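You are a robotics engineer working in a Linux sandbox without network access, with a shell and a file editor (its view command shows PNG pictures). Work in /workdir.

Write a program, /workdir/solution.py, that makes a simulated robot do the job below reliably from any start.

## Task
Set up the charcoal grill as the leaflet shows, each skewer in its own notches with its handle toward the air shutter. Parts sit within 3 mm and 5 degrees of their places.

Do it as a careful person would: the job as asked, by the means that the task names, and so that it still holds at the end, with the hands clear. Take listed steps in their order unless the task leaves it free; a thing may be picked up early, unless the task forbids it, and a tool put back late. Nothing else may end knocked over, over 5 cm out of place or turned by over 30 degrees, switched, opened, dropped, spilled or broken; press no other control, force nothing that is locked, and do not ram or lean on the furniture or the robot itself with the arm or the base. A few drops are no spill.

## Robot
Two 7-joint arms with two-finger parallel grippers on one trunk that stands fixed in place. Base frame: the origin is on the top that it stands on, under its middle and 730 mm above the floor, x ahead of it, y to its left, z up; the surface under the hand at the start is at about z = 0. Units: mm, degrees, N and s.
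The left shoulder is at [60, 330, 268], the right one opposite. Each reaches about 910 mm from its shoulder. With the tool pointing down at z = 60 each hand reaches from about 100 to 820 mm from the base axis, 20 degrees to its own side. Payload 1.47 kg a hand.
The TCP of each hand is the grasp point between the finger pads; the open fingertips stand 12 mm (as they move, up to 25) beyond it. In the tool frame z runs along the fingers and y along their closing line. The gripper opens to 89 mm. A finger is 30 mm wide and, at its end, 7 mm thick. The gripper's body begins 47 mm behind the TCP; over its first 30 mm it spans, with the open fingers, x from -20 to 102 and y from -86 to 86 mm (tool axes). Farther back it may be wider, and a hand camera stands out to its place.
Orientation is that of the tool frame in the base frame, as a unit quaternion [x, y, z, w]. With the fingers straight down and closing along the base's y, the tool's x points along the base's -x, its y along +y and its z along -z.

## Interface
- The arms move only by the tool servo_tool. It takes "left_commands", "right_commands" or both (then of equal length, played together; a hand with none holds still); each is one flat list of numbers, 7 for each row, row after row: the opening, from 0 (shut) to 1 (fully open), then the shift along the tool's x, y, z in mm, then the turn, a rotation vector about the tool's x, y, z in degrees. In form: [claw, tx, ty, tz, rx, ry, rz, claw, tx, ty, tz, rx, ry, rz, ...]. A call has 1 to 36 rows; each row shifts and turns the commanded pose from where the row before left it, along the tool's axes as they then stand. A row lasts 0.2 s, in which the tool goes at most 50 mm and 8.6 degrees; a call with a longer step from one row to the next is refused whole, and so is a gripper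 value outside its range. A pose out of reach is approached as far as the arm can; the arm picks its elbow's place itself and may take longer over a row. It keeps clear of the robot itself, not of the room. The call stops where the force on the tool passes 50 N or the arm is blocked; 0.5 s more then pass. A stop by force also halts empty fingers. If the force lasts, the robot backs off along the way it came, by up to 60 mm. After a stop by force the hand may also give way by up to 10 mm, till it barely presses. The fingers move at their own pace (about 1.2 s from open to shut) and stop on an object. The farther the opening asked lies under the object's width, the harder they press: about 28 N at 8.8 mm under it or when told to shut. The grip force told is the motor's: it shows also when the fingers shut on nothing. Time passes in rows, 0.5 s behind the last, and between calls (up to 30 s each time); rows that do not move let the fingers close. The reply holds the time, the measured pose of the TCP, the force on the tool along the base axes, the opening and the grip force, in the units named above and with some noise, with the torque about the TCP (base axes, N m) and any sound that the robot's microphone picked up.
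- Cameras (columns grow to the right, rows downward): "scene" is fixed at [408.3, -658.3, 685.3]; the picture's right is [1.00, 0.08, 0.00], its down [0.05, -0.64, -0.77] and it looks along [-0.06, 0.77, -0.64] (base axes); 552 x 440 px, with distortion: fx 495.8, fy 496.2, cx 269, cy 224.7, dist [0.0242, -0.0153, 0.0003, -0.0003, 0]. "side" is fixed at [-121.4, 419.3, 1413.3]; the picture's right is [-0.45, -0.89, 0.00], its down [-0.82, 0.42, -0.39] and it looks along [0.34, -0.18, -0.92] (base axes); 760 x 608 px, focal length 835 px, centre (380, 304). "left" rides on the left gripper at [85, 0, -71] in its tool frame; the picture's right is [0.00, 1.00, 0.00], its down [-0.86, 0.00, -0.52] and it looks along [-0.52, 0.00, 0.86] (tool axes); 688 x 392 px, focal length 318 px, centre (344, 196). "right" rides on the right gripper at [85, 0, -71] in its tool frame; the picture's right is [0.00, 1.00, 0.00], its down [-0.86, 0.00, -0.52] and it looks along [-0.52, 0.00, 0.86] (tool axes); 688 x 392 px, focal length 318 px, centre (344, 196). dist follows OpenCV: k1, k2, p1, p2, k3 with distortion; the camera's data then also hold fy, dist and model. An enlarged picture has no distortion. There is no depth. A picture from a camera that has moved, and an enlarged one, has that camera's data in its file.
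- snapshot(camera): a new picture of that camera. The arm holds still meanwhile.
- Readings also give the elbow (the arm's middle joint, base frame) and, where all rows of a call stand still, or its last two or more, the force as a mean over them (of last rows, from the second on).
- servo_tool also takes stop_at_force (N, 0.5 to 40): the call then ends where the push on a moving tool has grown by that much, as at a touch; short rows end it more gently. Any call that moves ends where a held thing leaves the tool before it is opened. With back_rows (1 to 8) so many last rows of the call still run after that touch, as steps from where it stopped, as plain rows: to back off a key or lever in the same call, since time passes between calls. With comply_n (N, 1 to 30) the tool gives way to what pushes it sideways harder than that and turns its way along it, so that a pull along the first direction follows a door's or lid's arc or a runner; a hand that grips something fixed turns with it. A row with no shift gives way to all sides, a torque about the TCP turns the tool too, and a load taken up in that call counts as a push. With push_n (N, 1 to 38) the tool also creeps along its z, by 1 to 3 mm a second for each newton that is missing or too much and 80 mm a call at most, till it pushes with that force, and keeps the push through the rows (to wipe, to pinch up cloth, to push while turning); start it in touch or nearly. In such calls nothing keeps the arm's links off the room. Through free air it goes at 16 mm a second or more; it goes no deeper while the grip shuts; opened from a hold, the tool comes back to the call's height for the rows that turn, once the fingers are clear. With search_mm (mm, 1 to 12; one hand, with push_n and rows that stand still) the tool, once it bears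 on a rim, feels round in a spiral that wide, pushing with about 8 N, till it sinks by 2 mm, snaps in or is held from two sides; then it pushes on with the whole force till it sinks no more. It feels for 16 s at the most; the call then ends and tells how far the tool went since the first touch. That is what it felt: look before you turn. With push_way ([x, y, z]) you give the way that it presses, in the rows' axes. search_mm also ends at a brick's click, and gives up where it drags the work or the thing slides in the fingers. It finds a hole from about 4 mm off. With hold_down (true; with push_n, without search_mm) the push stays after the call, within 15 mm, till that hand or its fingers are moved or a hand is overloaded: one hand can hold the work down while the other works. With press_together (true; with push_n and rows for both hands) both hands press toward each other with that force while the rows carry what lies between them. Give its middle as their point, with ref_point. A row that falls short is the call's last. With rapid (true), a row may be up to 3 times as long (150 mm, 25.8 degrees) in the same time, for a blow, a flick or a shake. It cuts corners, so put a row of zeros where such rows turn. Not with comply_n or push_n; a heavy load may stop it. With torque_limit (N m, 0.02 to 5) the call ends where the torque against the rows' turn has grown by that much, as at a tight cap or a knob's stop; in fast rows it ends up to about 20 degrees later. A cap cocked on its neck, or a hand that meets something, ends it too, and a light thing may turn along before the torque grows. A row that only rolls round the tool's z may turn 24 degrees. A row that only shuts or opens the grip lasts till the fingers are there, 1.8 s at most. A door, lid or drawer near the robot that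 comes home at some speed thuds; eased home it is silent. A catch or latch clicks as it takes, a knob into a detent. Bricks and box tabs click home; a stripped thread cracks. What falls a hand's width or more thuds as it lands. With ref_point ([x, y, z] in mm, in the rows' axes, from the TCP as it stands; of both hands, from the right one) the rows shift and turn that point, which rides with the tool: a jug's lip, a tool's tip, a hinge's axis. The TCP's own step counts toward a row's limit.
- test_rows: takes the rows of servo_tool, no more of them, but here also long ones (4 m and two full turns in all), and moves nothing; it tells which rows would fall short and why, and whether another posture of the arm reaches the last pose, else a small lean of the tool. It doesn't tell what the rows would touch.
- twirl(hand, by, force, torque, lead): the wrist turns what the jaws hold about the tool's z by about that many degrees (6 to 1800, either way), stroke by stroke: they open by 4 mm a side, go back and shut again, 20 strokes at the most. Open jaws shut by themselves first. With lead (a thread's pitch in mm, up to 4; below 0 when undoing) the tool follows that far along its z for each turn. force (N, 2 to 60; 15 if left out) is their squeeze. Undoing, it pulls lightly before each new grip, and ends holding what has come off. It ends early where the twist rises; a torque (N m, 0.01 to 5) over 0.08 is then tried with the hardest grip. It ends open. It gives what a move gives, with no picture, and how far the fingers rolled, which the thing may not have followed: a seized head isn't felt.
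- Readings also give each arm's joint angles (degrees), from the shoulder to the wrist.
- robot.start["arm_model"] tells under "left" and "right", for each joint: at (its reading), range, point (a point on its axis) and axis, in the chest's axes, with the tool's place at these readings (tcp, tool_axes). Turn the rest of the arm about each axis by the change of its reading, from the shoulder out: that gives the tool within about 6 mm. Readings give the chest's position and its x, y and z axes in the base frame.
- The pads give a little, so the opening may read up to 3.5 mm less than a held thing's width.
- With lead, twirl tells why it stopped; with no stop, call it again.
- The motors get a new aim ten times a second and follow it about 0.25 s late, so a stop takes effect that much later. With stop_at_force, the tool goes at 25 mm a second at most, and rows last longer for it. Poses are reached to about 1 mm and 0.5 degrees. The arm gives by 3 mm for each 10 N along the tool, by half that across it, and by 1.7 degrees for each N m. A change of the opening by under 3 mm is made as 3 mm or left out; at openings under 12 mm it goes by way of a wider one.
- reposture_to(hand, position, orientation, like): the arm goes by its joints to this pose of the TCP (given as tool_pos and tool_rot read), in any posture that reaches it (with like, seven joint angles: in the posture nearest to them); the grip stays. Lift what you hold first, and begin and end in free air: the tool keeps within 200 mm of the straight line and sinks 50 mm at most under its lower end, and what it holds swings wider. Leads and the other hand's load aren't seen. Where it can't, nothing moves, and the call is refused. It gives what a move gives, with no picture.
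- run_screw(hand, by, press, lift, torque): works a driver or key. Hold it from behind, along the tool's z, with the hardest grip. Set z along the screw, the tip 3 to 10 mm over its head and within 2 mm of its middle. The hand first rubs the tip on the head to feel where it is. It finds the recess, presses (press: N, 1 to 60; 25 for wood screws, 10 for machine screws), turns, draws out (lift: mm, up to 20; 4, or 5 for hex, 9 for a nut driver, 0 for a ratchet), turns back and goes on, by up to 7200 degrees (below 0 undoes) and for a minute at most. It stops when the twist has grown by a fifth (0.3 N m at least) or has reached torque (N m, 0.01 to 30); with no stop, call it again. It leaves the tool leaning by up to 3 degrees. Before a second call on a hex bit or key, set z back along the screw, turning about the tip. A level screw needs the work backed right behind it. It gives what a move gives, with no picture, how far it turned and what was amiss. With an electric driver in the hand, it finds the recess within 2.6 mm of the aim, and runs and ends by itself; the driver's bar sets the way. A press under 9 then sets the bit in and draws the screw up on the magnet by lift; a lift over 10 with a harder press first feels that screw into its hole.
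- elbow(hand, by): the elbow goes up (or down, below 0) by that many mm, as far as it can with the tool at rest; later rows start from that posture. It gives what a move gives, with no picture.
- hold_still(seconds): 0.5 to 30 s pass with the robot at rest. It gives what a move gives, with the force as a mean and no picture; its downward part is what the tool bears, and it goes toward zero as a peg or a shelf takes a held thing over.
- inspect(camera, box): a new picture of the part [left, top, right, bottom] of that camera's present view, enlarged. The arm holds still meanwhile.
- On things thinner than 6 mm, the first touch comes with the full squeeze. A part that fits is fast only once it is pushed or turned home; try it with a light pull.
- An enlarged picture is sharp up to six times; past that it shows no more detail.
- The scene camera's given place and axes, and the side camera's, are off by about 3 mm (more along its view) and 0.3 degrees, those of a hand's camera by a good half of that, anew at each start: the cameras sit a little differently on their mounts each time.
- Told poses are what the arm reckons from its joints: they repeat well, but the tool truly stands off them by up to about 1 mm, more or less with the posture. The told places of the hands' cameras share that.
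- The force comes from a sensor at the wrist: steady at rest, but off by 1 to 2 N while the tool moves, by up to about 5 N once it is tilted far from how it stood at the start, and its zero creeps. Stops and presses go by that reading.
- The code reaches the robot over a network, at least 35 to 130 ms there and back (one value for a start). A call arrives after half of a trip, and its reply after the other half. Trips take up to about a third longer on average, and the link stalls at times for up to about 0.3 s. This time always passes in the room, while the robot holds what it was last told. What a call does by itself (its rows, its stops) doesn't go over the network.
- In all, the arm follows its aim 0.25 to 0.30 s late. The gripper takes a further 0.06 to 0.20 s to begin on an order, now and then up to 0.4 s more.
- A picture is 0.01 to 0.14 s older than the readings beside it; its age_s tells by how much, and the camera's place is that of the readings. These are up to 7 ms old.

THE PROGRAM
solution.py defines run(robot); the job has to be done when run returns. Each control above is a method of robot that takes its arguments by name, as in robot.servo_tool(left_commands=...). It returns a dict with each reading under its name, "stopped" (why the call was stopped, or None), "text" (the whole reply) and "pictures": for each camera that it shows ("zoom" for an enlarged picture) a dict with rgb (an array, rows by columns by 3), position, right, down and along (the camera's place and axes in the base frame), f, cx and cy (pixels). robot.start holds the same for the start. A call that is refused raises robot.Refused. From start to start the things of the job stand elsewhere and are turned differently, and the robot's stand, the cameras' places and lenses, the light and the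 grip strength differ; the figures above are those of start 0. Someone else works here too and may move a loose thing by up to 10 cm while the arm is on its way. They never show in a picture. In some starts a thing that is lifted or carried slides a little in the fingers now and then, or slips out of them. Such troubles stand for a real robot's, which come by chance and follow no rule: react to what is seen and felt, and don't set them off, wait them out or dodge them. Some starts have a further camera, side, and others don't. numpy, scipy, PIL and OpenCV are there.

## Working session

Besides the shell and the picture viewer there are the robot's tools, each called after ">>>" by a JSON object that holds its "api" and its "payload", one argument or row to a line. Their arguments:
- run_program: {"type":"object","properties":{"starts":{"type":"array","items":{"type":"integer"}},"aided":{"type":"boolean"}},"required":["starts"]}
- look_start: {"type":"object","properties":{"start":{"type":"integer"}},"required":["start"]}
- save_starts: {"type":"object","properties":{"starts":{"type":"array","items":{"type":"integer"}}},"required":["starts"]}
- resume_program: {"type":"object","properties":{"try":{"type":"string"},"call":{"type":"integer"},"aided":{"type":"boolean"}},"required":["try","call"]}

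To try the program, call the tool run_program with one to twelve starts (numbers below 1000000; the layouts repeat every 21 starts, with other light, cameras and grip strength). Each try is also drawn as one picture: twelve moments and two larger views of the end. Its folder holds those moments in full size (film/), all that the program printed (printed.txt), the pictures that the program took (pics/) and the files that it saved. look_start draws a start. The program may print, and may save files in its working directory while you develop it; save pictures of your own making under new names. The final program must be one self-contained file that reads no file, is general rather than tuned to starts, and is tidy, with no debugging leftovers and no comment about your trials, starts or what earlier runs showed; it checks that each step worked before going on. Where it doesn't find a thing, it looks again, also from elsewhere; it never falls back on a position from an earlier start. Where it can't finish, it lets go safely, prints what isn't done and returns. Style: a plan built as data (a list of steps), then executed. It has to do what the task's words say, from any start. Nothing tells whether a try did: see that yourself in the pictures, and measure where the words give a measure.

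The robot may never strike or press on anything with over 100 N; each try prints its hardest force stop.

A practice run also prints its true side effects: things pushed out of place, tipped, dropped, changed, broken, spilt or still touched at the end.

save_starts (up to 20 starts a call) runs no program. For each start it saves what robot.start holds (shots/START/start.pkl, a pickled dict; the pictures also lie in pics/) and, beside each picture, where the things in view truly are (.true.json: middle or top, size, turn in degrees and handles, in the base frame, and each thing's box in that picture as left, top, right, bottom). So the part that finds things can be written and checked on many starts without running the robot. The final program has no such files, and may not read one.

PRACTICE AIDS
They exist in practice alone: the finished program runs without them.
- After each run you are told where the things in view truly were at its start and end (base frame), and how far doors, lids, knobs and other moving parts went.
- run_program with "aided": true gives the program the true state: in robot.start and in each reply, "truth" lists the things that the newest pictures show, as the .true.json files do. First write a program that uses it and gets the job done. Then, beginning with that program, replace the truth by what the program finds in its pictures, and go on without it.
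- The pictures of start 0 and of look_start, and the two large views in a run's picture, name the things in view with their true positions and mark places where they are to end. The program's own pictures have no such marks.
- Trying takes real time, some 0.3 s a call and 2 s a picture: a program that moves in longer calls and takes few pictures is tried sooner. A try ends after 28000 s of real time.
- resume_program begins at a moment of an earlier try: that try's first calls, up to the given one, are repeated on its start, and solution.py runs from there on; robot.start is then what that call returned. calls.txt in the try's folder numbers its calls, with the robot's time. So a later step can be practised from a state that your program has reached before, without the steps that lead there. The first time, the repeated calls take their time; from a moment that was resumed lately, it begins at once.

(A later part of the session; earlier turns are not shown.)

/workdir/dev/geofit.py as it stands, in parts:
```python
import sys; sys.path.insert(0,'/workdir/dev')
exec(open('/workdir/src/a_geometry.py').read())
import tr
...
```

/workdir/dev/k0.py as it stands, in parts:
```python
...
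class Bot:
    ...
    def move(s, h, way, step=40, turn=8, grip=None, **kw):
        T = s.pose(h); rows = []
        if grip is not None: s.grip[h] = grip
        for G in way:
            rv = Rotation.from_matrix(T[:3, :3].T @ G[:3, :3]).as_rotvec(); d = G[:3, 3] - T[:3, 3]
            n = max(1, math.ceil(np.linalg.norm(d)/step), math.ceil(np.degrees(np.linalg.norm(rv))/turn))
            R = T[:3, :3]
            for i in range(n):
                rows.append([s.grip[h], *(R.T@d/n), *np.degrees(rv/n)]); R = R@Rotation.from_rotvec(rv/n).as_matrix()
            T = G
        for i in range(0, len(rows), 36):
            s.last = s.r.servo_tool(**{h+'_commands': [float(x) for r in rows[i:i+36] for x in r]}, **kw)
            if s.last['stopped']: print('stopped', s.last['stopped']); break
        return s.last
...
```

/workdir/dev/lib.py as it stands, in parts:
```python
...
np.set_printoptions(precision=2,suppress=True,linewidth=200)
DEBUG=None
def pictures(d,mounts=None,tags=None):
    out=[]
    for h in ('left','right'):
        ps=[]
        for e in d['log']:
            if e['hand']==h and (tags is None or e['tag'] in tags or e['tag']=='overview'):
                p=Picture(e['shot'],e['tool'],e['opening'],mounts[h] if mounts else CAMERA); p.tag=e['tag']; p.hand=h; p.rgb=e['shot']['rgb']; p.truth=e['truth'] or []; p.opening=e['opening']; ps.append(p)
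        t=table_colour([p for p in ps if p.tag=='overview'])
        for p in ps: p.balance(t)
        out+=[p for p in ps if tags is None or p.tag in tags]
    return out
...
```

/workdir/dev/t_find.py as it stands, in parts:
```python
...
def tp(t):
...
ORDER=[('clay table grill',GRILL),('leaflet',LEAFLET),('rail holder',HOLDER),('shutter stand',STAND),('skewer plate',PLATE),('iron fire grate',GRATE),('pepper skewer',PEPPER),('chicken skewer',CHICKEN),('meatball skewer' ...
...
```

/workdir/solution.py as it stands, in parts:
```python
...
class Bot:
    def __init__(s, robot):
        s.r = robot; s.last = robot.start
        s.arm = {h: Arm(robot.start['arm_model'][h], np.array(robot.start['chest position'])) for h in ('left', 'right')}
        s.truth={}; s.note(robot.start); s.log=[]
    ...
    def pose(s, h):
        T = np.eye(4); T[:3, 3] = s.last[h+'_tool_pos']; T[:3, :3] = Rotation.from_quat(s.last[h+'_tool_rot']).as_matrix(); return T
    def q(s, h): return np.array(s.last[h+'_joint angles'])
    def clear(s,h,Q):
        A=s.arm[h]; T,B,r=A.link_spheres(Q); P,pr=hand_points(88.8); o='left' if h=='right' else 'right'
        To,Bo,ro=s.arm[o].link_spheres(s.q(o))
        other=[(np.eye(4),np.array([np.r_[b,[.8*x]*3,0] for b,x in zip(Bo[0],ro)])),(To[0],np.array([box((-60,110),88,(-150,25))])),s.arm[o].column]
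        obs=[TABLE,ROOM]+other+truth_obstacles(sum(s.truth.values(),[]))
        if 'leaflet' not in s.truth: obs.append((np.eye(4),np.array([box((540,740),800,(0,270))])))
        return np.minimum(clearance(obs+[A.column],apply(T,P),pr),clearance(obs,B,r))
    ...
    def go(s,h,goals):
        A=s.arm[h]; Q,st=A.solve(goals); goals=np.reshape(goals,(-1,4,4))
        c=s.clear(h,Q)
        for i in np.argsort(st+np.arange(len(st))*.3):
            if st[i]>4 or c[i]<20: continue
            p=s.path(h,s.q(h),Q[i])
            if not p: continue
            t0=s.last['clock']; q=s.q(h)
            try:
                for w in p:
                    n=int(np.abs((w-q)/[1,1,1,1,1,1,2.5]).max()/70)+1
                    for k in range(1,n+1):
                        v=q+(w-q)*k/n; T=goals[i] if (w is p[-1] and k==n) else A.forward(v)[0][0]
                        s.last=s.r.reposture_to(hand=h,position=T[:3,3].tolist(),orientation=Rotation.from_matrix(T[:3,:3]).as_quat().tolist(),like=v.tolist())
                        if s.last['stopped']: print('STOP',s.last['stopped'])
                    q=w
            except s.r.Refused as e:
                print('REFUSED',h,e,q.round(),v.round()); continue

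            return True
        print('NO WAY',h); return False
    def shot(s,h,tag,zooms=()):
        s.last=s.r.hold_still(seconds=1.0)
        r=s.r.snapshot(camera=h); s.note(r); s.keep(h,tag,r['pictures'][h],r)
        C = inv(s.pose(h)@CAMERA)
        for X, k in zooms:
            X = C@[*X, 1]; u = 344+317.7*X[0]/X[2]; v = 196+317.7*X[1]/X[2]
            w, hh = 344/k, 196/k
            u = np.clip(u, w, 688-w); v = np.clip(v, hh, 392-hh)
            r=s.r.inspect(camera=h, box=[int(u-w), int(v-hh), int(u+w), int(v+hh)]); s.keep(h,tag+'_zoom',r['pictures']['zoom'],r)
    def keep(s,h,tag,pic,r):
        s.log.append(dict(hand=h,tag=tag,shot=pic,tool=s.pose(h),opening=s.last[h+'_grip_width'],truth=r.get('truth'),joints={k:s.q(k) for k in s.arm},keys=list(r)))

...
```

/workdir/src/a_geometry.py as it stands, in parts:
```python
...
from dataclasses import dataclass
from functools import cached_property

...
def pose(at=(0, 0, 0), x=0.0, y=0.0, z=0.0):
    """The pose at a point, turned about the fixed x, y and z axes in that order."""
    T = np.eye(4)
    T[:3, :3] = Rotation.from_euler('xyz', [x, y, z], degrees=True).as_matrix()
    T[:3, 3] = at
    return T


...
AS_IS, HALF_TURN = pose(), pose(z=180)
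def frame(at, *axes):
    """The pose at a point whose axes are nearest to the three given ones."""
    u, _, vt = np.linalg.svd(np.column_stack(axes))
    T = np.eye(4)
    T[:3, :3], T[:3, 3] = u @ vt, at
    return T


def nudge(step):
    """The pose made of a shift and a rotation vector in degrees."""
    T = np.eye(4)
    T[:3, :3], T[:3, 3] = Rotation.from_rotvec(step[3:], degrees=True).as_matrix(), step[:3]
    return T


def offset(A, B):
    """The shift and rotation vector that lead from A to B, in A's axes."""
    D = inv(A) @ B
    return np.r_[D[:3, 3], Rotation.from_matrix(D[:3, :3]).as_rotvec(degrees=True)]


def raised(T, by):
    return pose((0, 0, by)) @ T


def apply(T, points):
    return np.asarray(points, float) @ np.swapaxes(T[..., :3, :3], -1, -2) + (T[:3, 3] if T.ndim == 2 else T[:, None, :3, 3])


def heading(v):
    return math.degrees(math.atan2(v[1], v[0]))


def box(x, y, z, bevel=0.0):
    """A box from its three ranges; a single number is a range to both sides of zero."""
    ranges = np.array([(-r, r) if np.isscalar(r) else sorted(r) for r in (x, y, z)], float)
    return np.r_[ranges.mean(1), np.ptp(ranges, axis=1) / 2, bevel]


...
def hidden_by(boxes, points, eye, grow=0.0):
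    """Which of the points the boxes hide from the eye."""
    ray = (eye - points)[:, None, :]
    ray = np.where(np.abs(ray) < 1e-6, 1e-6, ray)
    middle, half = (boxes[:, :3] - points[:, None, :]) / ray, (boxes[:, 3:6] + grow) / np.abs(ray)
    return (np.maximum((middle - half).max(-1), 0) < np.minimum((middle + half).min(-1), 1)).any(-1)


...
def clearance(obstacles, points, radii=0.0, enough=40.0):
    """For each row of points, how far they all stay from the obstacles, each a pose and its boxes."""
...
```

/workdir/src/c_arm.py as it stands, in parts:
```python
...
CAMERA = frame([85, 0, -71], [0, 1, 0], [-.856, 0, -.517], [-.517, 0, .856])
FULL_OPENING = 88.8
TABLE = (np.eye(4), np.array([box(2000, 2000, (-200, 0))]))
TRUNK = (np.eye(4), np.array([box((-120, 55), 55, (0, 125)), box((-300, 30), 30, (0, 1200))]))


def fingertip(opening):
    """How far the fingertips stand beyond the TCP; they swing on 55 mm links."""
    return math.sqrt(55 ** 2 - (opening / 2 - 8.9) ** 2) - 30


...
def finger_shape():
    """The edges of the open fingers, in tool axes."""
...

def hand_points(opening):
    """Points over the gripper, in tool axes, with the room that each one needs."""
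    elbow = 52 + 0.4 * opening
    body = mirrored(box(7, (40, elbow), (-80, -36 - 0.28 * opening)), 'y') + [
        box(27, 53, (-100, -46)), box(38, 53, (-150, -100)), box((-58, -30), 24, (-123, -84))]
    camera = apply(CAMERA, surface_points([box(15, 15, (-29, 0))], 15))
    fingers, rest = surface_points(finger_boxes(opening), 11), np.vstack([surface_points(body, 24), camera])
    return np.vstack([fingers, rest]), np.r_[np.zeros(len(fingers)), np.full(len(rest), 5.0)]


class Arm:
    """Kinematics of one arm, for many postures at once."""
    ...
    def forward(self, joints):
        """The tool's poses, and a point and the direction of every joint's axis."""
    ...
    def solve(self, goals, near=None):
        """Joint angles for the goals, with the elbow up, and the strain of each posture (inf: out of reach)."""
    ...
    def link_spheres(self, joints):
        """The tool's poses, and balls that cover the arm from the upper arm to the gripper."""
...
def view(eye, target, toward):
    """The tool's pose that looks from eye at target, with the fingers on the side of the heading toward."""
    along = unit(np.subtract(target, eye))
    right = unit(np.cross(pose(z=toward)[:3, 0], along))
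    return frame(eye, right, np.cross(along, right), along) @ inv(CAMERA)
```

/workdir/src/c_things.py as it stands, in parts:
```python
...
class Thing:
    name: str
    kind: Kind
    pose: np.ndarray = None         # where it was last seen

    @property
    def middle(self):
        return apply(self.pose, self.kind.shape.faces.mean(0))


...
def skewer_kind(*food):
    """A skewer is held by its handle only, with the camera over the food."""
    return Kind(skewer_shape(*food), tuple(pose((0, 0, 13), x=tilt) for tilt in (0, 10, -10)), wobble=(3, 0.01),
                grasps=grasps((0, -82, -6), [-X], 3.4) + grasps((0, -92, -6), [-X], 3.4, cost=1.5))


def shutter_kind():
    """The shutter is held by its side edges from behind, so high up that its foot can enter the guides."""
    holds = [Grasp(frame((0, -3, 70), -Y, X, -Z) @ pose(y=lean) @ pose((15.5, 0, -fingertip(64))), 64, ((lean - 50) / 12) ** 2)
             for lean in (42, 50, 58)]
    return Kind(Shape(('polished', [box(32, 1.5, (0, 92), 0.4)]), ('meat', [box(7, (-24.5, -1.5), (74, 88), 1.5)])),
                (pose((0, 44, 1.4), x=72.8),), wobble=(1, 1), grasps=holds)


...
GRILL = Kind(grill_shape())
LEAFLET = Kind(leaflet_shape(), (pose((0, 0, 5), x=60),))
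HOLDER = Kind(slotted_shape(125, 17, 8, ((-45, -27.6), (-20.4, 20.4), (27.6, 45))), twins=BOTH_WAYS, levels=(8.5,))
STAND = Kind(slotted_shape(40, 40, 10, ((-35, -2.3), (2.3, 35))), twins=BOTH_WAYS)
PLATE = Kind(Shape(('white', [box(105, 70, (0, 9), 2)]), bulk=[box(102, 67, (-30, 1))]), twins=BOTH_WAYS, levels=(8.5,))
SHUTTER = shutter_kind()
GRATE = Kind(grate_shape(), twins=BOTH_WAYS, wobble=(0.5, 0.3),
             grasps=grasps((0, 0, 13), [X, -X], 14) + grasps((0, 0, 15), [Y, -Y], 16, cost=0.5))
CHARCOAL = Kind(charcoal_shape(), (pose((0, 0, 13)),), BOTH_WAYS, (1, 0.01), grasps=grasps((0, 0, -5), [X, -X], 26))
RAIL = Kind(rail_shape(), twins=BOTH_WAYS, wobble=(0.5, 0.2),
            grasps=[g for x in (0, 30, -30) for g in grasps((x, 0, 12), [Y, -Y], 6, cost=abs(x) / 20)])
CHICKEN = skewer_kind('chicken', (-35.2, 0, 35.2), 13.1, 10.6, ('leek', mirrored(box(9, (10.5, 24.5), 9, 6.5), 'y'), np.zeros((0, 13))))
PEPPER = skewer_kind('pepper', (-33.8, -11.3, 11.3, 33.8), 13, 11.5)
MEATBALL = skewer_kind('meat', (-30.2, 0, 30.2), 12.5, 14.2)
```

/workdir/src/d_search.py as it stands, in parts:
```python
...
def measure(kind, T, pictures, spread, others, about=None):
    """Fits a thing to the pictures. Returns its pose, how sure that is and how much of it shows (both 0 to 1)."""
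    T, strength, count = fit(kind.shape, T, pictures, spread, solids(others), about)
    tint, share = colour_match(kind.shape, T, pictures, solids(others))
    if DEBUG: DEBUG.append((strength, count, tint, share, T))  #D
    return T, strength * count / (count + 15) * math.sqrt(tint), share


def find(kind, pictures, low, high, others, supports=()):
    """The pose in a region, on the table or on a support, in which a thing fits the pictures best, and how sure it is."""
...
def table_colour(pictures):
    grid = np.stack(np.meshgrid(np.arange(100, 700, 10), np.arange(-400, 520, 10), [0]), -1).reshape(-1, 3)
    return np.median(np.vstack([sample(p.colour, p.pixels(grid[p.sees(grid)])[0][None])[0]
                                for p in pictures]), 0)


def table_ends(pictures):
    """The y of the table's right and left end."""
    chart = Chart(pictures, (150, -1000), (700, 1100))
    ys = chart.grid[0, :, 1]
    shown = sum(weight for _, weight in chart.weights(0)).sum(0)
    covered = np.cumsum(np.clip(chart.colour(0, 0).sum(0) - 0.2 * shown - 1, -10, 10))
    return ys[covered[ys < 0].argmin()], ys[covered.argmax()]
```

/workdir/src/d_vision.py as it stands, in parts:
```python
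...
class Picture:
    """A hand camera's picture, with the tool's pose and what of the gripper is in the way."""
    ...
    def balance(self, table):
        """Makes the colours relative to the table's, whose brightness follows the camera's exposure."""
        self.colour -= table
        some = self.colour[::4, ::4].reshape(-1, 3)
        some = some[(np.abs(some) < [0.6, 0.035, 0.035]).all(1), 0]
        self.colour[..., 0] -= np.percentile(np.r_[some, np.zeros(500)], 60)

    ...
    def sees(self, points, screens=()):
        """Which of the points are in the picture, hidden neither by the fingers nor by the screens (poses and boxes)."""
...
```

```bash
cd /workdir; python3 - <<'E'
p='src/c_things.py'; s=open(p).read()
s=s.replace("grasps((0, -82, -6), [-X], 3.4) + grasps((0, -92, -6), [-X], 3.4, cost=1.5)","grasps((0, -82, -6), [X], 3.4) + grasps((0, -92, -6), [X], 3.4, cost=1.5)")
s=s.replace("""frame((0, -3, 70), -Y, X, -Z) @ pose(y=lean) @ pose((15.5, 0, -fingertip(64))), 64, ((lean - 50) / 12) ** 2)
             for lean in (42, 50, 58)]""","""frame(corner, -Y, X, -Z) @ pose(y=lean) @ pose((15.5, 0, -fingertip(64))), 64, ((lean - 50) / 12) ** 2)
             for lean, corner in ((42, (0, -3, 68)), (50, (0, -5.5, 66)), (58, (0, -9, 65)))]""")
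open(p,'w').write(s)
E
cat > src/f_body.py <<'E'


# ---------------------------------------------------------------- moving

class Trouble(Exception):
    """A try at a step went wrong; the step can be tried again."""


class Dropped(Trouble):
    pass


class Hand:
    """One arm with its gripper and its camera."""

    def __init__(self, name, start):
        self.name, self.side = name, 1 if name == 'left' else -1
        self.arm = Arm(start['arm_model'][name], np.array(start['chest position']))
        self.mount, self.table_colour = CAMERA, None
        self.asked = FULL_OPENING
        self.load = self.grasp = self.grip = None       # the thing held, by which grasp, and its pose in the tool frame
        self.read(start)

    def read(self, reply):
        self.tool = frame(reply[self.name + '_tool_pos'], *Rotation.from_quat(reply[self.name + '_tool_rot']).as_matrix().T)
        self.joints = np.array(reply[self.name + '_joint angles'])
        self.opening = reply[self.name + '_grip_width']
        self.force, self.moment = np.array(reply[self.name + '_ft_force']), np.array(reply[self.name + '_moment'])
        if self.load:
            self.load.pose = self.tool @ self.grip

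    def solids(self, joints):
        """The arm in a posture, as obstacles for the other one."""
        tools, balls, radii = self.arm.link_spheres(joints)
        links = np.c_[balls[0], np.outer(0.75 * radii, [1, 1, 1, 0])]
        return [(AS_IS, links), (tools[0], np.array([box((-60, 110), 88, (-150, 25))]))]


class Body:
    """Moves the two arms clear of each other, the room and the things."""

    def __init__(self, robot):
        self.robot = robot
        self.hands = [Hand(name, robot.start) for name in ('left', 'right')]
        self.things = []
        self.walls = [(AS_IS, np.array([box((760, 1000), 2000, (0, 1500)), box(1000, (715, 1000), (0, 1500))]))]
        self.unseen = [(AS_IS, np.array([box((480, 760), 900, (0, 280)), box((130, 480), 900, (0, 150))]))]

    def other(self, hand):
        return next(other for other in self.hands if other is not hand)

    def call(self, control, **arguments):
        """Calls a control of the robot and takes in its readings. Returns why it was stopped, or None."""
        reply = getattr(self.robot, control)(**arguments)
        for hand in self.hands:
            hand.read(reply)
        trace(self, control, arguments, reply)  #D
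        for hand in self.hands:
            if hand.load and (hand.opening < hand.grasp.width - 5 or 'left the' in (reply['stopped'] or '')):
                thing, hand.load = hand.load, None
                raise Dropped(f'the {thing.name} slipped out of the fingers')
        return reply['stopped']

    def gaps(self, hand, joints, opening, other_joints=None, ignoring=()):
        """For each posture, the least distance of the gripper and its load, and of the arm, from everything else."""
        other = self.other(hand)
        obstacles = [TABLE, TRUNK, other.arm.column, *self.walls, *self.unseen,
                     *other.solids(other.joints if other_joints is None else other_joints),
                     *solids(thing for thing in self.things if thing is not hand.load and thing not in ignoring)]
        points, radii = hand_points(round(opening))
        if hand.load:
            carried = apply(hand.grip, hand.load.kind.shape.points)
            points, radii = np.vstack([points, carried]), np.r_[radii, np.zeros(len(carried))]
        tools, balls, sizes = hand.arm.link_spheres(joints)
        return clearance(obstacles + [hand.arm.column], apply(tools, points), radii), clearance(obstacles, balls, sizes)

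    def route(self, hand, goal):
        """The postures of the shortest free way that is found to the goal posture, or None."""
        @lru_cache(None)
        def free(a, b):
            steps = np.linspace(a, b, int(np.abs(np.subtract(b, a)).max() / 3) + 2)
            gaps = np.minimum(*self.gaps(hand, steps, hand.opening))
            ramp = np.arange(len(steps)) * 2
            return (gaps >= np.minimum(np.minimum(gaps[0] + ramp, gaps[-1] + ramp[::-1]) - 2.5, 18)).all()

        def higher(joints):
            tool = hand.arm.forward(joints)[0][0]
            postures, strains = hand.arm.solve([raised(tool, by) for by in (70, 150, 250)], joints)
            folded = [np.r_[joints[0], lean, 0, bend, 0, 180 - lean - bend, joints[6]] for lean, bend in FOLDED]
            return [tuple(q) for q in (joints, *postures[strains < np.inf], *folded)]

        if free(tuple(hand.joints), tuple(goal)):
            return [goal]
        starts, ends = higher(hand.joints), higher(goal)
        ways = [(starts[0], a, b, ends[0]) for a in starts for b in ends]
        ways += [(starts[0], tuple(np.add(a, b) / 2), ends[0]) for a, b in zip(starts[:0:-1], ends[:0:-1])]
        for way in sorted(ways, key=lambda way: norm(np.diff(way, axis=0) * EFFORT, axis=1).sum()):
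            if all(self.roomy(hand, q) for q in way[1:-1] if q not in (way[0], way[-1])) and all(map(free, way, way[1:])):
                return [np.array(b) for a, b in zip(way, way[1:]) if a != b]
        return None

    def roomy(self, hand, joints):
        return np.minimum(*self.gaps(hand, joints, hand.opening))[0] > 18

    def travel(self, hand, goal, joints=None):
        """Takes the tool to a pose by way of free air, in the given posture or the usual one."""
        if joints is None:
            joints, strain = (values[0] for values in hand.arm.solve(goal))
            if strain == np.inf:
                raise Trouble(f'the {hand.name} arm does not reach there')
        way = self.route(hand, joints)
        if way is None:
            raise Trouble(f'the {hand.name} arm has no free way')
        stations = []
        for a, b in zip([hand.joints, *way], way):
            stations += list(np.linspace(a, b, int(np.abs((b - a) * EFFORT).max() / 60) + 2)[1:])
        for station in stations:
            T = goal if station is stations[-1] else hand.arm.forward(station)[0][0]
            try:
                stopped = self.call('reposture_to', hand=hand.name, position=T[:3, 3].tolist(), like=station.tolist(),
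                                    orientation=Rotation.from_matrix(T[:3, :3]).as_quat().tolist())
            except self.robot.Refused as e:
                note('refused', e)  #D
                stopped = self.follow(hand, [*hand.arm.forward(np.linspace(hand.joints, station, 8)[1:-1])[0], T])
            if stopped:
                raise Trouble(f'the {hand.name} arm was stopped on its way: {stopped}')

    def follow(self, hand, poses, step=20.0, **options):
        """Moves the tool along straight lines through the poses, step mm a row. Returns why it was stopped, or None."""
        rows = []
        for A, B in zip([hand.tool, *poses], poses):
            whole = offset(A, B)
            count = max(1, math.ceil(max(norm(whole[:3]) / step, norm(whole[3:]) / 6)))
            between = [A @ nudge(whole * i / count) for i in range(count + 1)]
            rows += [[hand.asked / FULL_OPENING, *offset(a, b)] for a, b in zip(between, between[1:])]
        for first in range(0, len(rows), 36):
            stopped = self.call('servo_tool', **{hand.name + '_commands': np.ravel(rows[first:first + 36]).tolist()}, **options)
            if stopped:
                return stopped
        return None

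    def move(self, hand, goal, step=20.0, exact=False):
        """Moves the tool straight through free air; exact takes out what is left of the arm's own error."""
        for _ in range(3 if exact else 1):
            stopped = self.follow(hand, [goal], step)
            if stopped:
                raise Trouble(f'the {hand.name} arm was stopped: {stopped}')
            error = offset(hand.tool, goal)
            if norm(error[:3]) < 0.2 and norm(error[3:]) < 0.1:
                break
        if norm(error[:3]) > 4 or norm(error[3:]) > 3:
            raise Trouble(f'the {hand.name} arm falls short')

    def set_fingers(self, hand, opening):
        hand.asked = opening
        self.call('servo_tool', **{hand.name + '_commands': [opening / FULL_OPENING, 0, 0, 0, 0, 0, 0]})

    def parking(self, hand):
        """The posture in which an arm is out of the other one's way and sight."""
        postures = np.array([(hand.arm.sense * hand.side * turn, -25, 0, 125, 0, 80, hand.joints[6]) for turn in (100, 80, 60, 45)])
        room = clearance(self.walls, apply(hand.arm.forward(postures)[0], hand_points(FULL_OPENING)[0]))
        return postures[np.argmax(room > 30)]

    def park(self, hand):
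        joints = self.parking(hand)
        if np.abs(joints - hand.joints).max() > 10:
            self.travel(hand, hand.arm.forward(joints)[0][0], joints)

    def reach(self, hand, goals, costs):
        """Takes the tool to the one of the goals that costs least, with the way there. Returns its index, or None."""
        joints, strains = hand.arm.solve(goals)
        totals = costs + strains + norm((joints - hand.joints) * EFFORT, axis=1) / 80
        for i in np.argsort(totals)[:25]:
            if totals[i] < np.inf and self.roomy(hand, joints[i]) and self.route(hand, joints[i]):
                self.travel(hand, goals[i], joints[i])
                return i
        return None
E
python3 - <<'E'
p='/workdir/src/c_arm.py'; s=open(p).read()
s=s.replace("def hand_points(opening):","@lru_cache(None)\ndef hand_points(opening):")
s=s.replace("FULL_OPENING = 88.8\n","""FULL_OPENING = 88.8
FOLDED = ((-30, 130), (-50, 140), (-10, 110), (-40, 110))       # shoulder and elbow angles that hold the hand high
EFFORT = np.array([1, 1.5, 1, 1.5, 0.7, 0.7, 0.4])              # how much a degree of each joint counts
""")
open(p,'w').write(s)
p='/workdir/src/a_geometry.py'; s=open(p).read()
s=s.replace("import cached_property","import cached_property, lru_cache")
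open(p,'w').write(s)
E
cat > src/g_scene.py <<'E'


# ---------------------------------------------------------------- keeping track of the things

SURE = 0.16         # a fit with less sureness than this is not trusted
STATIONS = ((420, -60, 180), (420, 240, 180), (400, 530, 180), (240, 560, 0), (250, 130, 0))    # x, y to the own side, heading


class Eyes:
    """Finds the things with the hand cameras and keeps their poses up to date."""

    def __init__(self, body):
        self.body, self.things = body, body.things
        self.low = self.high = None     # the corners of the table

    def others(self, thing):
        return [other for other in self.things if other is not thing]

    def picture(self, hand):
        self.body.call('hold_still', seconds=0.7)
        picture = Picture(self.body.robot.snapshot(camera=hand.name)['pictures'][hand.name], hand.tool, hand.opening, hand.mount)
        if hand.table_colour is not None:
            picture.balance(hand.table_colour)
        keep(self, hand, picture)  #D
        return picture

    def overview(self, hand):
        """Pictures of the hand's side of the table from high above. The first ones also calibrate its camera."""
        self.body.park(self.body.other(hand))
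        pictures = []
        for x, y, toward in STATIONS:
            spot = np.array([x, y * hand.side, 0.0])
            goals = [view(spot + z * Z + out * X, spot, toward + turn) for z in (520, 470) for out in (0, 70) for turn in (0, 30, -30)]
            if self.body.reach(hand, goals, np.arange(len(goals)) / 2) is not None:
                pictures.append(self.picture(hand))
        if hand.table_colour is None:
            hand.table_colour = table_colour(pictures)
            for picture in pictures:
                picture.balance(hand.table_colour)
            hand.mount = camera_mount(pictures)
            for picture in pictures:
                picture.mount = hand.mount
        return pictures

    def survey(self, wanted):
        """Finds all the things, given as (name, kind, the kind of thing that it may lie on)."""
        pictures = [picture for hand in self.body.hands for picture in self.overview(hand)]
        right, left = table_ends(pictures)
        self.low, self.high = np.array([20, right + 10]), np.array([730, left - 10])
        self.body.walls = [(AS_IS, np.array([box((760, 1000), 2000, (0, 1500)), box(1000, (left + 225, 2000), (0, 1500))]))]
        for name, kind, support in wanted:
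            T, sureness = find(kind, pictures, self.low, self.high, self.things, [t for t in self.things if t.kind is support])
            if T is None:
                raise Trouble(f'the {name} is not to be seen')
            self.things.append(Thing(name, kind, T))
            report(self.things[-1], sureness)  #D
        self.body.unseen = []

    def look(self, hand, point, distance, count=2):
        """Pictures of a point from several directions."""
        self.body.park(self.body.other(hand))
        ways = [(pose(z=toward) @ pose(y=-lean))[:3, 2] for toward in range(0, 360, 30) for lean in (15, 35)]
        towards = np.repeat(range(0, 360, 30), 2)
        goals = [view(point + distance * way, point + 0.12 * distance * pose(z=toward)[:3, 0], toward) for way, toward in zip(ways, towards)]
        tall = [thing for thing in self.things if thing.kind.tall and norm(thing.middle - point) > 60]
        around = point + 50 * np.array([X, -X, Y, -Y, Z / 5])
        costs = np.array([sum(hidden_by(boxes, apply(inv(T), around), apply(inv(T), point + distance * way)).sum()
                              for T, boxes in solids(tall)) for way in ways], float)
        pictures = []
        for _ in range(count):
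            chosen = self.body.reach(hand, goals, costs)
            if chosen is not None:
                pictures.append(self.picture(hand))
                costs = costs + 10 * np.maximum(np.dot(ways, ways[chosen]) - 0.75, 0) * 4
        return pictures

    def shift(self, thing, T):
        """Gives a thing its new pose; what lies in the grill goes with the grill."""
        for other in self.others(thing):
            if thing.kind is GRILL and other.seated:
                other.pose = T @ inv(thing.pose) @ other.pose
        thing.pose = T

    def check(self, thing, pictures, doubt=2.0):
        """Fits a thing about where it is thought to be. Returns its pose, the sureness and how much of it shows."""
        rest = min(thing.kind.rests, key=lambda rest: norm(rest[2, :3] - thing.pose[2, :3]))
        spread = (doubt, doubt, doubt / 2 if thing.kind.grasps else 0.3, *thing.kind.wobble, doubt / 2)
        return measure(thing.kind, thing.pose, pictures, spread, self.others(thing), thing.pose @ inv(rest) @ pose(rest[2, 3] * Z))

    def seek(self, thing, pictures, within):
        """Looks for a thing in the pictures, up to so far from where it was. Returns the sureness."""
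        others, reach = self.others(thing), within + thing.kind.radius
        low, high = np.maximum(thing.pose[:2, 3] - reach, self.low), np.minimum(thing.pose[:2, 3] + reach, self.high)
        options = [self.check(thing, pictures)[:2], find(thing.kind, pictures, low, high, others, others if thing.kind.grasps else ())]
        T, sureness = max(options, key=lambda option: option[1])
        if sureness > SURE:
            self.shift(thing, T)
        report(thing, sureness)  #D
        return sureness

    def review(self, pictures):
        """Checks all the things that the pictures show well, and finds again those that have been moved."""
        for thing in self.things:
            if not thing.seated and max(picture.sees(thing.middle[None])[0] for picture in pictures):
                T, sureness, share = self.check(thing, pictures)
                if share > 0.6 and sureness > SURE:
                    self.shift(thing, T)
                elif share > 0.6:
                    self.seek(thing, pictures, 110)

    def nearest_hand(self, point):
        return min(self.body.hands, key=lambda hand: abs(norm(point[:2] - hand.arm.shoulder[:2]) - 380))

    def locate(self, thing):
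        """Looks at a thing from near by; where it is gone, from higher up, and then over the whole table."""
        for distance, within in ((260, 40), (400, 150)):
            pictures = self.look(self.nearest_hand(thing.middle), thing.middle, distance)
            if pictures and self.seek(thing, pictures, within) > SURE:
                return self.review(pictures)
        pictures += [picture for hand in self.body.hands for picture in self.overview(hand)]
        self.review(pictures)
        if self.seek(thing, pictures, 2000) <= SURE:
            raise Trouble(f'the {thing.name} is not to be seen')
E
cat >> src/d_search.py <<'E'


def camera_mount(pictures):
    """Where a camera sits on its tool, from the open fingers in its pictures."""
    start, views = pose(-CAMERA[:3, 3]), [copy.copy(picture) for picture in pictures]
    for picture in views:
        picture.tool, picture.fingers = start, picture.fingers[:0]
    return inv(fit(finger_shape(), start, views, (1.3, 1.3, 1.3, 0.15, 0.15, 0.15), about=AS_IS)[0]) @ start @ CAMERA
E
sed -i '1i import copy' src/a_geometry.py
python3 - <<'E'
p='/workdir/src/c_things.py'; s=open(p).read()
s=s.replace("""    pose: np.ndarray = None         # where it was last seen
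""","""    pose: np.ndarray                # where it was last seen
    seated: bool = False            # it is in its place in the grill
""")
open(p,'w').write(s)
E
cat > src/h_job.py <<'E'


# ---------------------------------------------------------------- the job

@dataclass(eq=False)
class Step:
    name: str
    kind: Kind
    place: np.ndarray       # in the grill's frame
    entry: float            # how high above its place the part first comes near the grill
    drop: float = 0.0       # how far it slides down its guides by itself


SCENE = [('grill', GRILL, None), ('leaflet', LEAFLET, None), ('rail holder', HOLDER, None), ('shutter stand', STAND, None),
         ('plate', PLATE, None), ('grate', GRATE, None), ('pepper skewer', PEPPER, PLATE), ('chicken skewer', CHICKEN, PLATE),
         ('meatball skewer', MEATBALL, PLATE), ('rail', RAIL, HOLDER), ('rail', RAIL, HOLDER),
         ('charcoal stick', CHARCOAL, PLATE), ('charcoal stick', CHARCOAL, PLATE), ('air shutter', SHUTTER, PLATE)]

PLAN = [
    Step('air shutter into its guides', SHUTTER, pose((0, -70, 14)), entry=48, drop=29),
    Step('grate onto the ledges', GRATE, pose((0, 0, 66)), entry=46.2),
    Step('first charcoal stick onto the grate', CHARCOAL, pose((-61.2, 0, 85), z=90), entry=6),
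    Step('second charcoal stick onto the grate', CHARCOAL, pose((61.2, 0, 85), z=90), entry=6),
    Step('back rail into its brackets', RAIL, pose((0, 58.5, 112.2)), entry=10.4),
    Step('front rail into its brackets', RAIL, pose((0, -58.5, 112.2)), entry=10.4),
    Step('chicken skewer into the left notches', CHICKEN, pose((-65, 0, 130)), entry=8),
    Step('pepper skewer into the middle notches', PEPPER, pose((0, 0, 130)), entry=8),
    Step('meatball skewer into the right notches', MEATBALL, pose((65, 0, 130)), entry=8),
]
APPROACH = 60       # the hand comes down on a thing, and leaves it, by this much
CARRY = 150         # the height at which a part's lowest point comes over the grill


class Job:
    def __init__(self, robot):
        self.body = Body(robot)
        self.eyes = Eyes(self.body)
        self.things = self.body.things

    @property
    def grill(self):
        return self.things[0]

    def costs(self, hand, thing, poses, grasps, rise):
        """How awkward each grasp is (inf: impossible) on the thing in each of the poses, and up to rise mm above them."""
        body, other = self.body, self.body.other(hand)
        tools = np.array([T @ grasp.tool for T in poses for grasp in grasps])
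        joints, costs = hand.arm.solve(tools)
        rows = np.flatnonzero(costs < np.inf)
        if len(rows):
            costs[rows] = np.maximum(costs[rows], hand.arm.solve(pose(rise * Z) @ tools[rows], joints[rows])[1])
            fingers, links = body.gaps(hand, joints[rows], max(grasp.opening for grasp in grasps), body.parking(other), [thing])
            costs[rows] += np.where((fingers > 1) & (links > 0), (np.maximum(6 - fingers, 0) / 3) ** 2, np.inf)
        return costs.reshape(len(poses), len(grasps)) + [grasp.cost / 2 for grasp in grasps]

    def choose(self, thing, step):
        """The hand, the grasp and the pose to take the thing to: its place, or else a spot from which that is possible."""
        hands, grasps = self.body.hands, thing.kind.grasps
        places = [raised(self.grill.pose @ step.place @ twin, step.drop) for twin in thing.kind.twins]
        picks = np.array([self.costs(hand, thing, [thing.pose], grasps, APPROACH)[0] for hand in hands])
        puts = np.array([self.costs(hand, thing, places, grasps, step.entry + APPROACH) for hand in hands])
        totals = picks[:, None] + puts
        h, p, g = np.unravel_index(totals.argmin(), totals.shape)
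        note('choose', thing.name, hands[h].name, g, p, 'cost', totals.min().round(1), 'pick', picks.min(1).round(1), 'put', puts.min((1, 2)).round(1))  #D
        direct = hands[h], grasps[g], inv(self.grill.pose) @ raised(places[p], -step.drop), True
        if totals.min() < picks.min() + puts.min() + 5:
            return direct
        if picks.min() + puts.min() == np.inf:
            raise Trouble(f'no hand can get at the {thing.name} or at its place')
        puts = puts.min(1)
        useful = np.flatnonzero(np.isin(np.arange(len(grasps)), np.r_[np.argsort(picks.min(0))[:3], np.argsort(puts.min(0))[:3]]))
        for spots in np.array_split(self.free_spots(thing), 4):
            there = np.array([self.costs(hand, thing, spots, [grasps[i] for i in useful], APPROACH) for hand in hands])
            bring, fetch = there + picks[:, None, useful], (there + puts[:, None, useful]).min((0, 2))
            both = bring + fetch[:, None]
            if both.min() < min(totals.min(), picks.min() + puts.min() + 8):
                h, s, g = np.unravel_index(both.argmin(), both.shape)
                note('stage', hands[h].name, useful[g], spots[s][:3, 3], both.min())  #D
                return hands[h], grasps[useful[g]], spots[s], False
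        if totals.min() == np.inf:
            raise Trouble(f'there is no way to bring the {thing.name} to its place')
        return direct

    def free_spots(self, thing):
        """Poses in which the thing could be laid on the table, those with the most room about them first."""
        eyes = self.eyes
        grid = [(x, y, 0) for x in range(180, 620, 40) for y in np.arange(eyes.low[1] + 130, eyes.high[1] - 130, 40)]
        spots = np.array([pose(at, z=yaw) @ thing.kind.rests[0] for at in grid for yaw in range(0, 360, 30)])
        obstacles = solids(eyes.others(thing)) + [TRUNK] + [hand.arm.column for hand in self.body.hands]
        room = clearance(obstacles, apply(spots, thing.kind.shape.faces[:60]), enough=70.0)
        merit = room - np.abs(spots[:, 1, 3]) / 8 - np.abs(spots[:, 0, 3] - 400) / 8 + np.random.default_rng(0).uniform(0, 30, len(room))
        return spots[room > 20][np.argsort(-merit[room > 20])][:240]

    def pick(self, hand, thing, grasp):
        body, eyes = self.body, self.eyes
        body.park(body.other(hand))
        joints = hand.arm.solve(thing.pose @ grasp.tool)[0]
        above = raised(thing.pose @ grasp.tool, APPROACH)
        body.travel(hand, above, hand.arm.solve(above, joints)[0][0])
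        picture = eyes.picture(hand)
        T, sureness, _ = eyes.check(thing, [picture], 1.5)
        note('before grasp', offset(thing.pose, T), sureness)  #D
        if sureness < SURE or norm(T[:3, 3] - thing.pose[:3, 3]) > 6:
            raise Trouble(f'the {thing.name} has been moved')
        thing.pose, thing.seated = T, False
        body.set_fingers(hand, grasp.opening)
        body.move(hand, raised(T @ grasp.tool, 35), exact=True)
        if body.follow(hand, [T @ grasp.tool], 4, stop_at_force=5) and hand.tool[2, 3] > (T @ grasp.tool)[2, 3] + 3:
            raise Trouble(f'the fingers met something beside the {thing.name}')
        note('at grasp', offset(T @ grasp.tool, hand.tool))  #D
        body.set_fingers(hand, 0)
        note('width', hand.opening, hand.force)  #D
        if not grasp.width - 4 < hand.opening < grasp.width + 3:
            raise Trouble(f'the fingers missed the {thing.name}')
        miss = offset(inv(grasp.tool), inv(hand.tool) @ T)
        hand.load, hand.grasp, hand.grip = thing, grasp, inv(grasp.tool)
        body.move(hand, raised(hand.tool, APPROACH), 8)
        self.see_load(hand, eyes.picture(hand))

    def see_load(self, hand, picture):
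        """Measures how the thing sits in the fingers; they let it shift only in the plane of their pads."""
        thing = hand.load
        pads = hand.tool @ pose((fingertip(hand.grasp.width) - 8) * Z)
        T, sureness, _ = measure(thing.kind, thing.pose, [picture], (2, 0.3, 2, 0.3, 2, 0.3), self.eyes.others(thing), pads)
        note('in hand', offset(inv(hand.grasp.tool), inv(hand.tool) @ T), sureness, hand.force)  #D
        if sureness < SURE / 2:
            raise Trouble(f'the {thing.name} is not in the fingers as it should be')
        thing.pose, hand.grip = T, inv(hand.tool) @ T

    def lower(self, hand, goal, entry):
        """Lowers the load gently to the goal. Returns by how much it stays above it."""
        tool = goal @ inv(hand.grip)
        self.body.move(hand, raised(tool, entry + 3), 6, exact=True)
        note('entry', offset(raised(tool, entry + 3), hand.tool), hand.force, hand.moment)  #D
        stopped = self.body.follow(hand, [raised(tool, -1.5)], 1.2, stop_at_force=4)
        note('lowered', stopped, offset(goal, hand.load.pose), hand.force, hand.moment)  #D
        return hand.load.pose[2, 3] - goal[2, 3]

    def let_go(self, hand):
        opening, hand.load = hand.grasp.width + 12, None
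        self.body.set_fingers(hand, opening)
        self.body.move(hand, raised(hand.tool, APPROACH), 10)
        self.body.set_fingers(hand, FULL_OPENING)

    def insert(self, hand, place, step):
        body, eyes, thing, grill = self.body, self.eyes, hand.load, self.grill
        lowest = apply(place, thing.kind.shape.points)[:, 2].min()
        body.travel(hand, raised(grill.pose @ place @ inv(hand.grip), CARRY - lowest))
        for height in (CARRY - lowest, step.entry + 6):
            body.move(hand, raised(grill.pose @ place @ inv(hand.grip), height), 10)
            picture = eyes.picture(hand)
            self.see_load(hand, picture)
            T, sureness, _ = eyes.check(grill, [picture], 1.5)
            note('grill', offset(grill.pose, T), sureness)  #D
            if sureness < SURE / 2:
                raise Trouble('the grill has been moved')
            eyes.shift(grill, T)
        if self.lower(hand, raised(grill.pose @ place, step.drop), step.entry - step.drop) > 3:
            note('NOT IN')  #D
        self.let_go(hand)
        thing.pose, thing.seated = grill.pose @ place, True

    def lay_down(self, hand, spot):
        thing = hand.load
        self.body.travel(hand, raised(spot @ inv(hand.grip), APPROACH))
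        self.see_load(hand, self.eyes.picture(hand))
        self.lower(hand, spot, 3)
        self.let_go(hand)

    def carry_out(self, step):
        thing = next(thing for thing in self.things if thing.kind is step.kind and not thing.seated)
        for _ in range(4):
            self.eyes.locate(thing)
            hand, grasp, goal, final = self.choose(thing, step)
            self.pick(hand, thing, grasp)
            if not final:
                self.lay_down(hand, goal)
                continue
            self.insert(hand, goal, step)
            pictures = self.eyes.look(hand, apply(self.grill.pose, (0, -20, 90)), 280)
            self.eyes.shift(self.grill, self.eyes.check(self.grill, pictures)[0])
            T, sureness, share = measure(thing.kind, thing.pose, pictures, (2, 2, 3, 1, 1, 1), self.eyes.others(thing))
            note('PLACED', step.name, offset(thing.pose, T), sureness, share)  #D
            return


def run(robot):
    job = Job(robot)
    job.eyes.survey(SCENE)
    job.eyes.locate(job.grill)
    for step in PLAN:
        job.carry_out(step)
E
cat > dev/hooks.py <<'E'


import pickle, time, traceback, sys
np.set_printoptions(precision=2, suppress=True, linewidth=220)
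DEBUG = None
LOG = open('log.txt', 'w'); KEPT = []; STATE = dict(clock=0, truth={}, calls=0, cpu=time.process_time())
def note(*a):
    print(f"[{STATE['calls']} {STATE['clock']:.0f}s]", *[round(float(x), 2) if isinstance(x, (float, np.floating)) else x for x in a], file=LOG, flush=True)
def trace(body, control, arguments, reply):
    STATE['clock'] = reply['clock']; STATE['calls'] += 1
    if reply['stopped'] and 'stop_at_force' not in arguments: note('STOPPED', control, reply['stopped'])
    with open('replies.txt', 'a') as f: print(STATE['calls'], control, {k: (len(v) // 7, np.round(v[:7], 2).tolist()) if 'commands' in k else v for k, v in arguments.items() if k not in ('like', 'position', 'orientation')}, reply['text'].replace('\n', ' | '), file=f)
def keep(eyes, hand, picture):
    STATE['calls'] += 1
    with open('kept.pkl', 'ab') as f:
        pickle.dump(dict(call=STATE['calls'], hand=hand.name, tool=picture.tool, opening=hand.opening, mount=hand.mount, table=hand.table_colour, joints=[h.joints for h in eyes.body.hands],
                         load=hand.load and eyes.things.index(hand.load), things=[(t.name, t.pose, t.seated) for t in eyes.things]), f)
def report(thing, sureness):
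    note('seen', thing.name, thing.pose[:3, 3].round(1), round(heading(thing.pose[:, 0]), 1), 'up', thing.pose[2, :3], sureness)
_run = run
def run(robot):
    try: _run(robot)
    except Exception:
        print(traceback.format_exc()[-700:]); note(traceback.format_exc())
    note('cpu', time.process_time() - STATE['cpu'])
E
cat > dev/build.py <<'E'
import sys,re
parts=['a_geometry','b_shapes','c_arm','c_things','d_vision','d_search','f_body','g_scene','h_job']
s=''.join(open(f'/workdir/src/{p}.py').read() for p in parts)
if 'final' in sys.argv:
    s=''.join(l for l in s.splitlines(True) if not l.rstrip().endswith('#D'))
else:
    s+=open('/workdir/dev/hooks.py').read()
    for a in sys.argv[1:]: s+='\n'+open(a).read()
compile(s,'solution.py','exec'); open('/workdir/solution.py','w').write(s); print(len(s.splitlines()),'lines')
E
python3 - <<'E'
s=open('/workdir/dev/lib.py').read()
s=s.replace("DEBUG=None\n","DEBUG=None\ndef note(*a): print(*a)\ndef trace(*a): pass\ndef keep(*a): pass\ndef report(t,s): print('seen',t.name,t.pose[:3,3],round(heading(t.pose[:,0]),1),round(s,2))\n")
open('/workdir/dev/lib.py','w').write(s)
E
cat > dev/t_plan.py <<'E'
from t_find import *
class Fake:
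    class Refused(Exception): pass
    def __init__(s,d): s.start=d['start']
for i in map(int,sys.argv[1:]):
    d=sv.load(i); job=Job(Fake(d)); tru=d['truth']; tru['clay table grill']=[t for e in d['log'] for t in e['truth'] or [] if 'grill' in t['name']][:1]
    for n,K in dict(ORDER).items():
        for t in tru[n]: job.things.append(Thing(n,K,tp(t)))
    left=488 if i==16 else 790; job.eyes.low,job.eyes.high=np.array([20,left-1290]),np.array([730,left])
    job.body.walls=[(AS_IS, np.array([box((760, 1000), 2000, (0, 1500)), box(1000, (left + 225, 2000), (0, 1500))]))]; job.body.unseen=[]
    out=[]; lib.note=lambda *a: out.append(a); t0=time.time(); s=f'{i:2d} '
    for step in PLAN:
        th=next(t for t in job.things if t.kind is step.kind and not t.seated)
        try:
            for k in range(3):
                out.clear(); h,g,goal,final=job.choose(th,step)
                if final: break
                th.pose=goal; s+=f'(stage {out[0][6]:.0f}->{out[-1][-1]:.1f} {goal[0,3]:.0f},{goal[1,3]:.0f})'
            s+=f'{th.name[:4]} {h.name[0]}{out[0][3]} {out[0][6]:.1f} | '
        except Trouble as e: s+=f'{th.name[:4]} FAIL {out[0][7:]} | '
        th.pose=job.grill.pose@step.place; th.seated=True
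    print(s,f'{time.time()-t0:.0f}s',flush=True)
E
(dev/py dev/t_plan.py 0 1 2 3 4 5 6 7 8 9 10 > /tmp/a.txt 2>&1 &  dev/py dev/t_plan.py 11 12 13 14 15 16 17 18 19 20 > /tmp/b.txt 2>&1; wait); cat /tmp/a.txt /tmp/b.txt
```

```text
Traceback (most recent call last):
  File "/workdir/dev/t_plan.py", line 16, in <module>
    out.clear(); h,g,goal,final=job.choose(th,step)
                                ~~~~~~~~~~^^^^^^^^^
  File "/workdir/src/h_job.py", line 60, in choose
    picks = np.array([self.costs(hand, thing, [thing.pose], grasps, APPROACH)[0] for hand in hands])
                      ~~~~~~~~~~^^^^^^^^^^^^^^^^^^^^^^^^^^^^^^^^^^^^^^^^^^^^^
  File "/workdir/src/h_job.py", line 48, in costs
    joints, costs = hand.arm.solve(tools)
                    ~~~~~~~~~~~~~~^^^^^^^
  File "/workdir/src/c_arm.py", line 85, in solve
    turn = Rotation.from_matrix(goals[:, :3, :3] @ np.swapaxes(T[:, :3, :3], 1, 2)).as_rotvec()
           ~~~~~~~~~~~~~~~~~~~~^^^^^^^^^^^^^^^^^^^^^^^^^^^^^^^^^^^^^^^^^^^^^^^^^^^^
  File "scipy/spatial/transform/_rotation.pyx", line 1143, in scipy.spatial.transform._rotation.Rotation.from_matrix
ValueError: Non-positive determinant (left-handed or null coordinate frame) in rotation matrix 0: [[-0.47 -0.75 -0.46]
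 [-0.75  0.62 -0.23]
 [-0.46 -0.23  0.86]].
Traceback (most recent call last):
  File "/workdir/dev/t_plan.py", line 16, in <module>
    out.clear(); h,g,goal,final=job.choose(th,step)
                                ~~~~~~~~~~^^^^^^^^^
  File "/workdir/src/h_job.py", line 60, in choose
    picks = np.array([self.costs(hand, thing, [thing.pose], grasps, APPROACH)[0] for hand in hands])
                      ~~~~~~~~~~^^^^^^^^^^^^^^^^^^^^^^^^^^^^^^^^^^^^^^^^^^^^^
  File "/workdir/src/h_job.py", line 48, in costs
    joints, costs = hand.arm.solve(tools)
                    ~~~~~~~~~~~~~~^^^^^^^
  File "/workdir/src/c_arm.py", line 85, in solve
    turn = Rotation.from_matrix(goals[:, :3, :3] @ np.swapaxes(T[:, :3, :3], 1, 2)).as_rotvec()
           ~~~~~~~~~~~~~~~~~~~~^^^^^^^^^^^^^^^^^^^^^^^^^^^^^^^^^^^^^^^^^^^^^^^^^^^^
  File "scipy/spatial/transform/_rotation.pyx", line 1143, in scipy.spatial.transform._rotation.Rotation.from_matrix
ValueError: Non-positive determinant (left-handed or null coordinate frame) in rotation matrix 0: [[-0.03 -0.92  0.38]
 [-0.92  0.17  0.34]
 [ 0.38  0.34  0.86]].
```

```bash
cd /workdir; sed -i 's/frame(corner, -Y, X, -Z)/frame(corner, -Y, -X, -Z)/' src/c_things.py
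(dev/py dev/t_plan.py 0 1 2 3 4 5 6 7 8 9 10 > /tmp/a.txt 2>&1 &  dev/py dev/t_plan.py 11 12 13 14 15 16 17 18 19 20 > /tmp/b.txt 2>&1; wait); cat /tmp/a.txt /tmp/b.txt
```

```text
 0 air  l1 1.7 | iron l5 0.0 | char r5 0.1 | char r0 0.1 | notc l0 0.9 | notc l0 0.9 | chic r2 2.5 | pepp r2 3.1 | meat r0 0.1 |  2s
 1 air  r1 0.4 | iron l7 0.6 | char l5 0.1 | char r5 0.1 | notc l0 0.9 | notc l0 0.9 | chic l2 1.3 | pepp l9 4.5 | meat r0 0.1 |  2s
 2 air  FAIL ('pick', array([inf, inf]), 'put', array([1.6, 0.3])) | iron l2 0.4 | char r6 0.7 | char l5 0.1 | notc l0 0.9 | notc l2 0.4 | chic l4 3.0 | pepp l0 1.2 | meat r2 1.3 |  2s
 3 air  r1 0.3 | iron l7 0.4 | char r5 0.1 | char r0 0.1 | notc l0 0.9 | notc l5 0.3 | chic l0 1.2 | pepp l4 3.1 | meat r0 0.1 |  2s
 4 air  l1 1.1 | iron l5 0.0 | char r5 0.1 | char r0 0.1 | notc l0 0.9 | notc l0 0.9 | chic l0 0.1 | pepp l0 0.1 | meat l0 1.4 |  2s
 5 air  r1 0.5 | iron l5 0.0 | char r5 0.1 | char l5 0.1 | notc l0 0.0 | notc r6 0.6 | chic l0 1.2 | pepp l0 0.8 | meat r0 0.1 |  2s
 6 air  FAIL ('pick', array([inf, inf]), 'put', array([inf, 0.3])) | iron l2 0.4 | char r0 0.1 | char r0 0.1 | notc l5 0.0 | notc l7 0.4 | chic l2 1.5 | pepp l2 1.6 | meat l0 0.7 |  2s
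 7 air  r1 0.4 | iron l17 0.9 | char r5 0.1 | char r0 0.1 | notc l5 0.9 | notc l5 1.4 | chic l2 1.4 | pepp l0 1.0 | meat r0 0.1 |  2s
 8 air  FAIL ('pick', array([inf, inf]), 'put', array([1.9, 0.3])) | iron l5 0.0 | char r5 0.1 | char r5 0.1 | notc l0 0.9 | notc l0 1.0 | chic l2 1.3 | pepp r0 0.1 | meat l0 0.1 |  2s
 9 air  l1 0.9 | iron l7 0.4 | char r0 0.1 | char l0 0.1 | notc l5 0.9 | notc l2 0.4 | chic l0 0.1 | pepp r0 0.1 | meat l0 0.1 |  2s
10 air  r2 1.2 | iron l7 0.4 | char r0 0.1 | char r0 0.1 | notc l0 0.9 | notc l6 0.8 | chic l2 1.4 | pepp l2 1.3 | meat l0 1.1 |  2s
11 air  FAIL ('pick', array([0.1, inf]), 'put', array([inf, inf])) | iron l7 0.4 | char l0 0.1 | char r5 0.1 | notc l7 0.4 | notc l5 0.0 | chic r0 0.1 | pepp r0 0.3 | meat r2 1.4 |  2s
12 air  FAIL ('pick', array([inf, inf]), 'put', array([0.9, 2.1])) | iron l0 0.3 | char r0 0.1 | char r0 0.1 | notc l0 0.0 | notc l5 1.0 | chic l2 1.4 | pepp l0 0.2 | meat l4 3.1 |  2s
13 (stage inf->0.5 502,-112)air  r1 0.3 | iron l2 0.4 | char r0 0.1 | char l5 0.3 | notc l5 0.9 | notc l5 1.6 | chic l2 1.5 | pepp l0 1.3 | meat r0 0.1 |  2s
14 air  r2 1.2 | iron l0 0.3 | char r5 0.1 | char r0 0.1 | notc l0 0.9 | notc l0 1.6 | chic l4 5.7 | pepp l2 1.3 | meat l0 0.6 |  2s
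15 air  FAIL ('pick', array([inf, inf]), 'put', array([0.5, 1.8])) | iron l7 0.4 | char r5 0.1 | char r5 0.1 | notc l5 0.0 | notc l0 0.9 | chic r0 1.1 | pepp l0 0.2 | meat l0 0.1 |  2s
16 air  l1 0.3 | iron r0 0.0 | char r0 0.1 | char r5 0.1 | notc r0 0.0 | notc r2 0.6 | chic FAIL ('pick', array([inf, inf]), 'put', array([0.1, 0.1])) | pepp r0 0.5 | meat FAIL ('pick', array([inf, inf]), 'put', array([1. , 0.8])) |  2s
17 air  r1 0.4 | iron l7 0.5 | char r5 0.1 | char r5 0.1 | notc l0 0.0 | notc l5 0.9 | chic l0 0.9 | pepp FAIL ('pick', array([inf, inf]), 'put', array([0.1, 0.1])) | meat l0 0.1 |  2s
18 air  FAIL ('pick', array([inf, inf]), 'put', array([0.9, 2.1])) | iron l2 0.4 | char l5 0.1 | char r5 0.1 | notc l5 0.0 | notc l5 0.9 | chic r0 0.8 | pepp l0 0.1 | meat l2 1.5 |  2s
19 air  FAIL ('pick', array([inf, inf]), 'put', array([0.6, inf])) | iron l0 0.0 | char r0 0.1 | char r5 0.1 | notc l5 0.0 | notc l5 0.9 | chic r2 1.3 | pepp l0 0.1 | meat r0 0.7 |  2s
20 air  FAIL ('pick', array([inf, inf]), 'put', array([1.8, 0.7])) | iron l7 0.4 | char r0 0.1 | char l0 0.1 | notc l5 0.9 | notc l5 0.9 | chic l2 1.3 | pepp r1 1.8 | meat r0 0.1 |  2s
```

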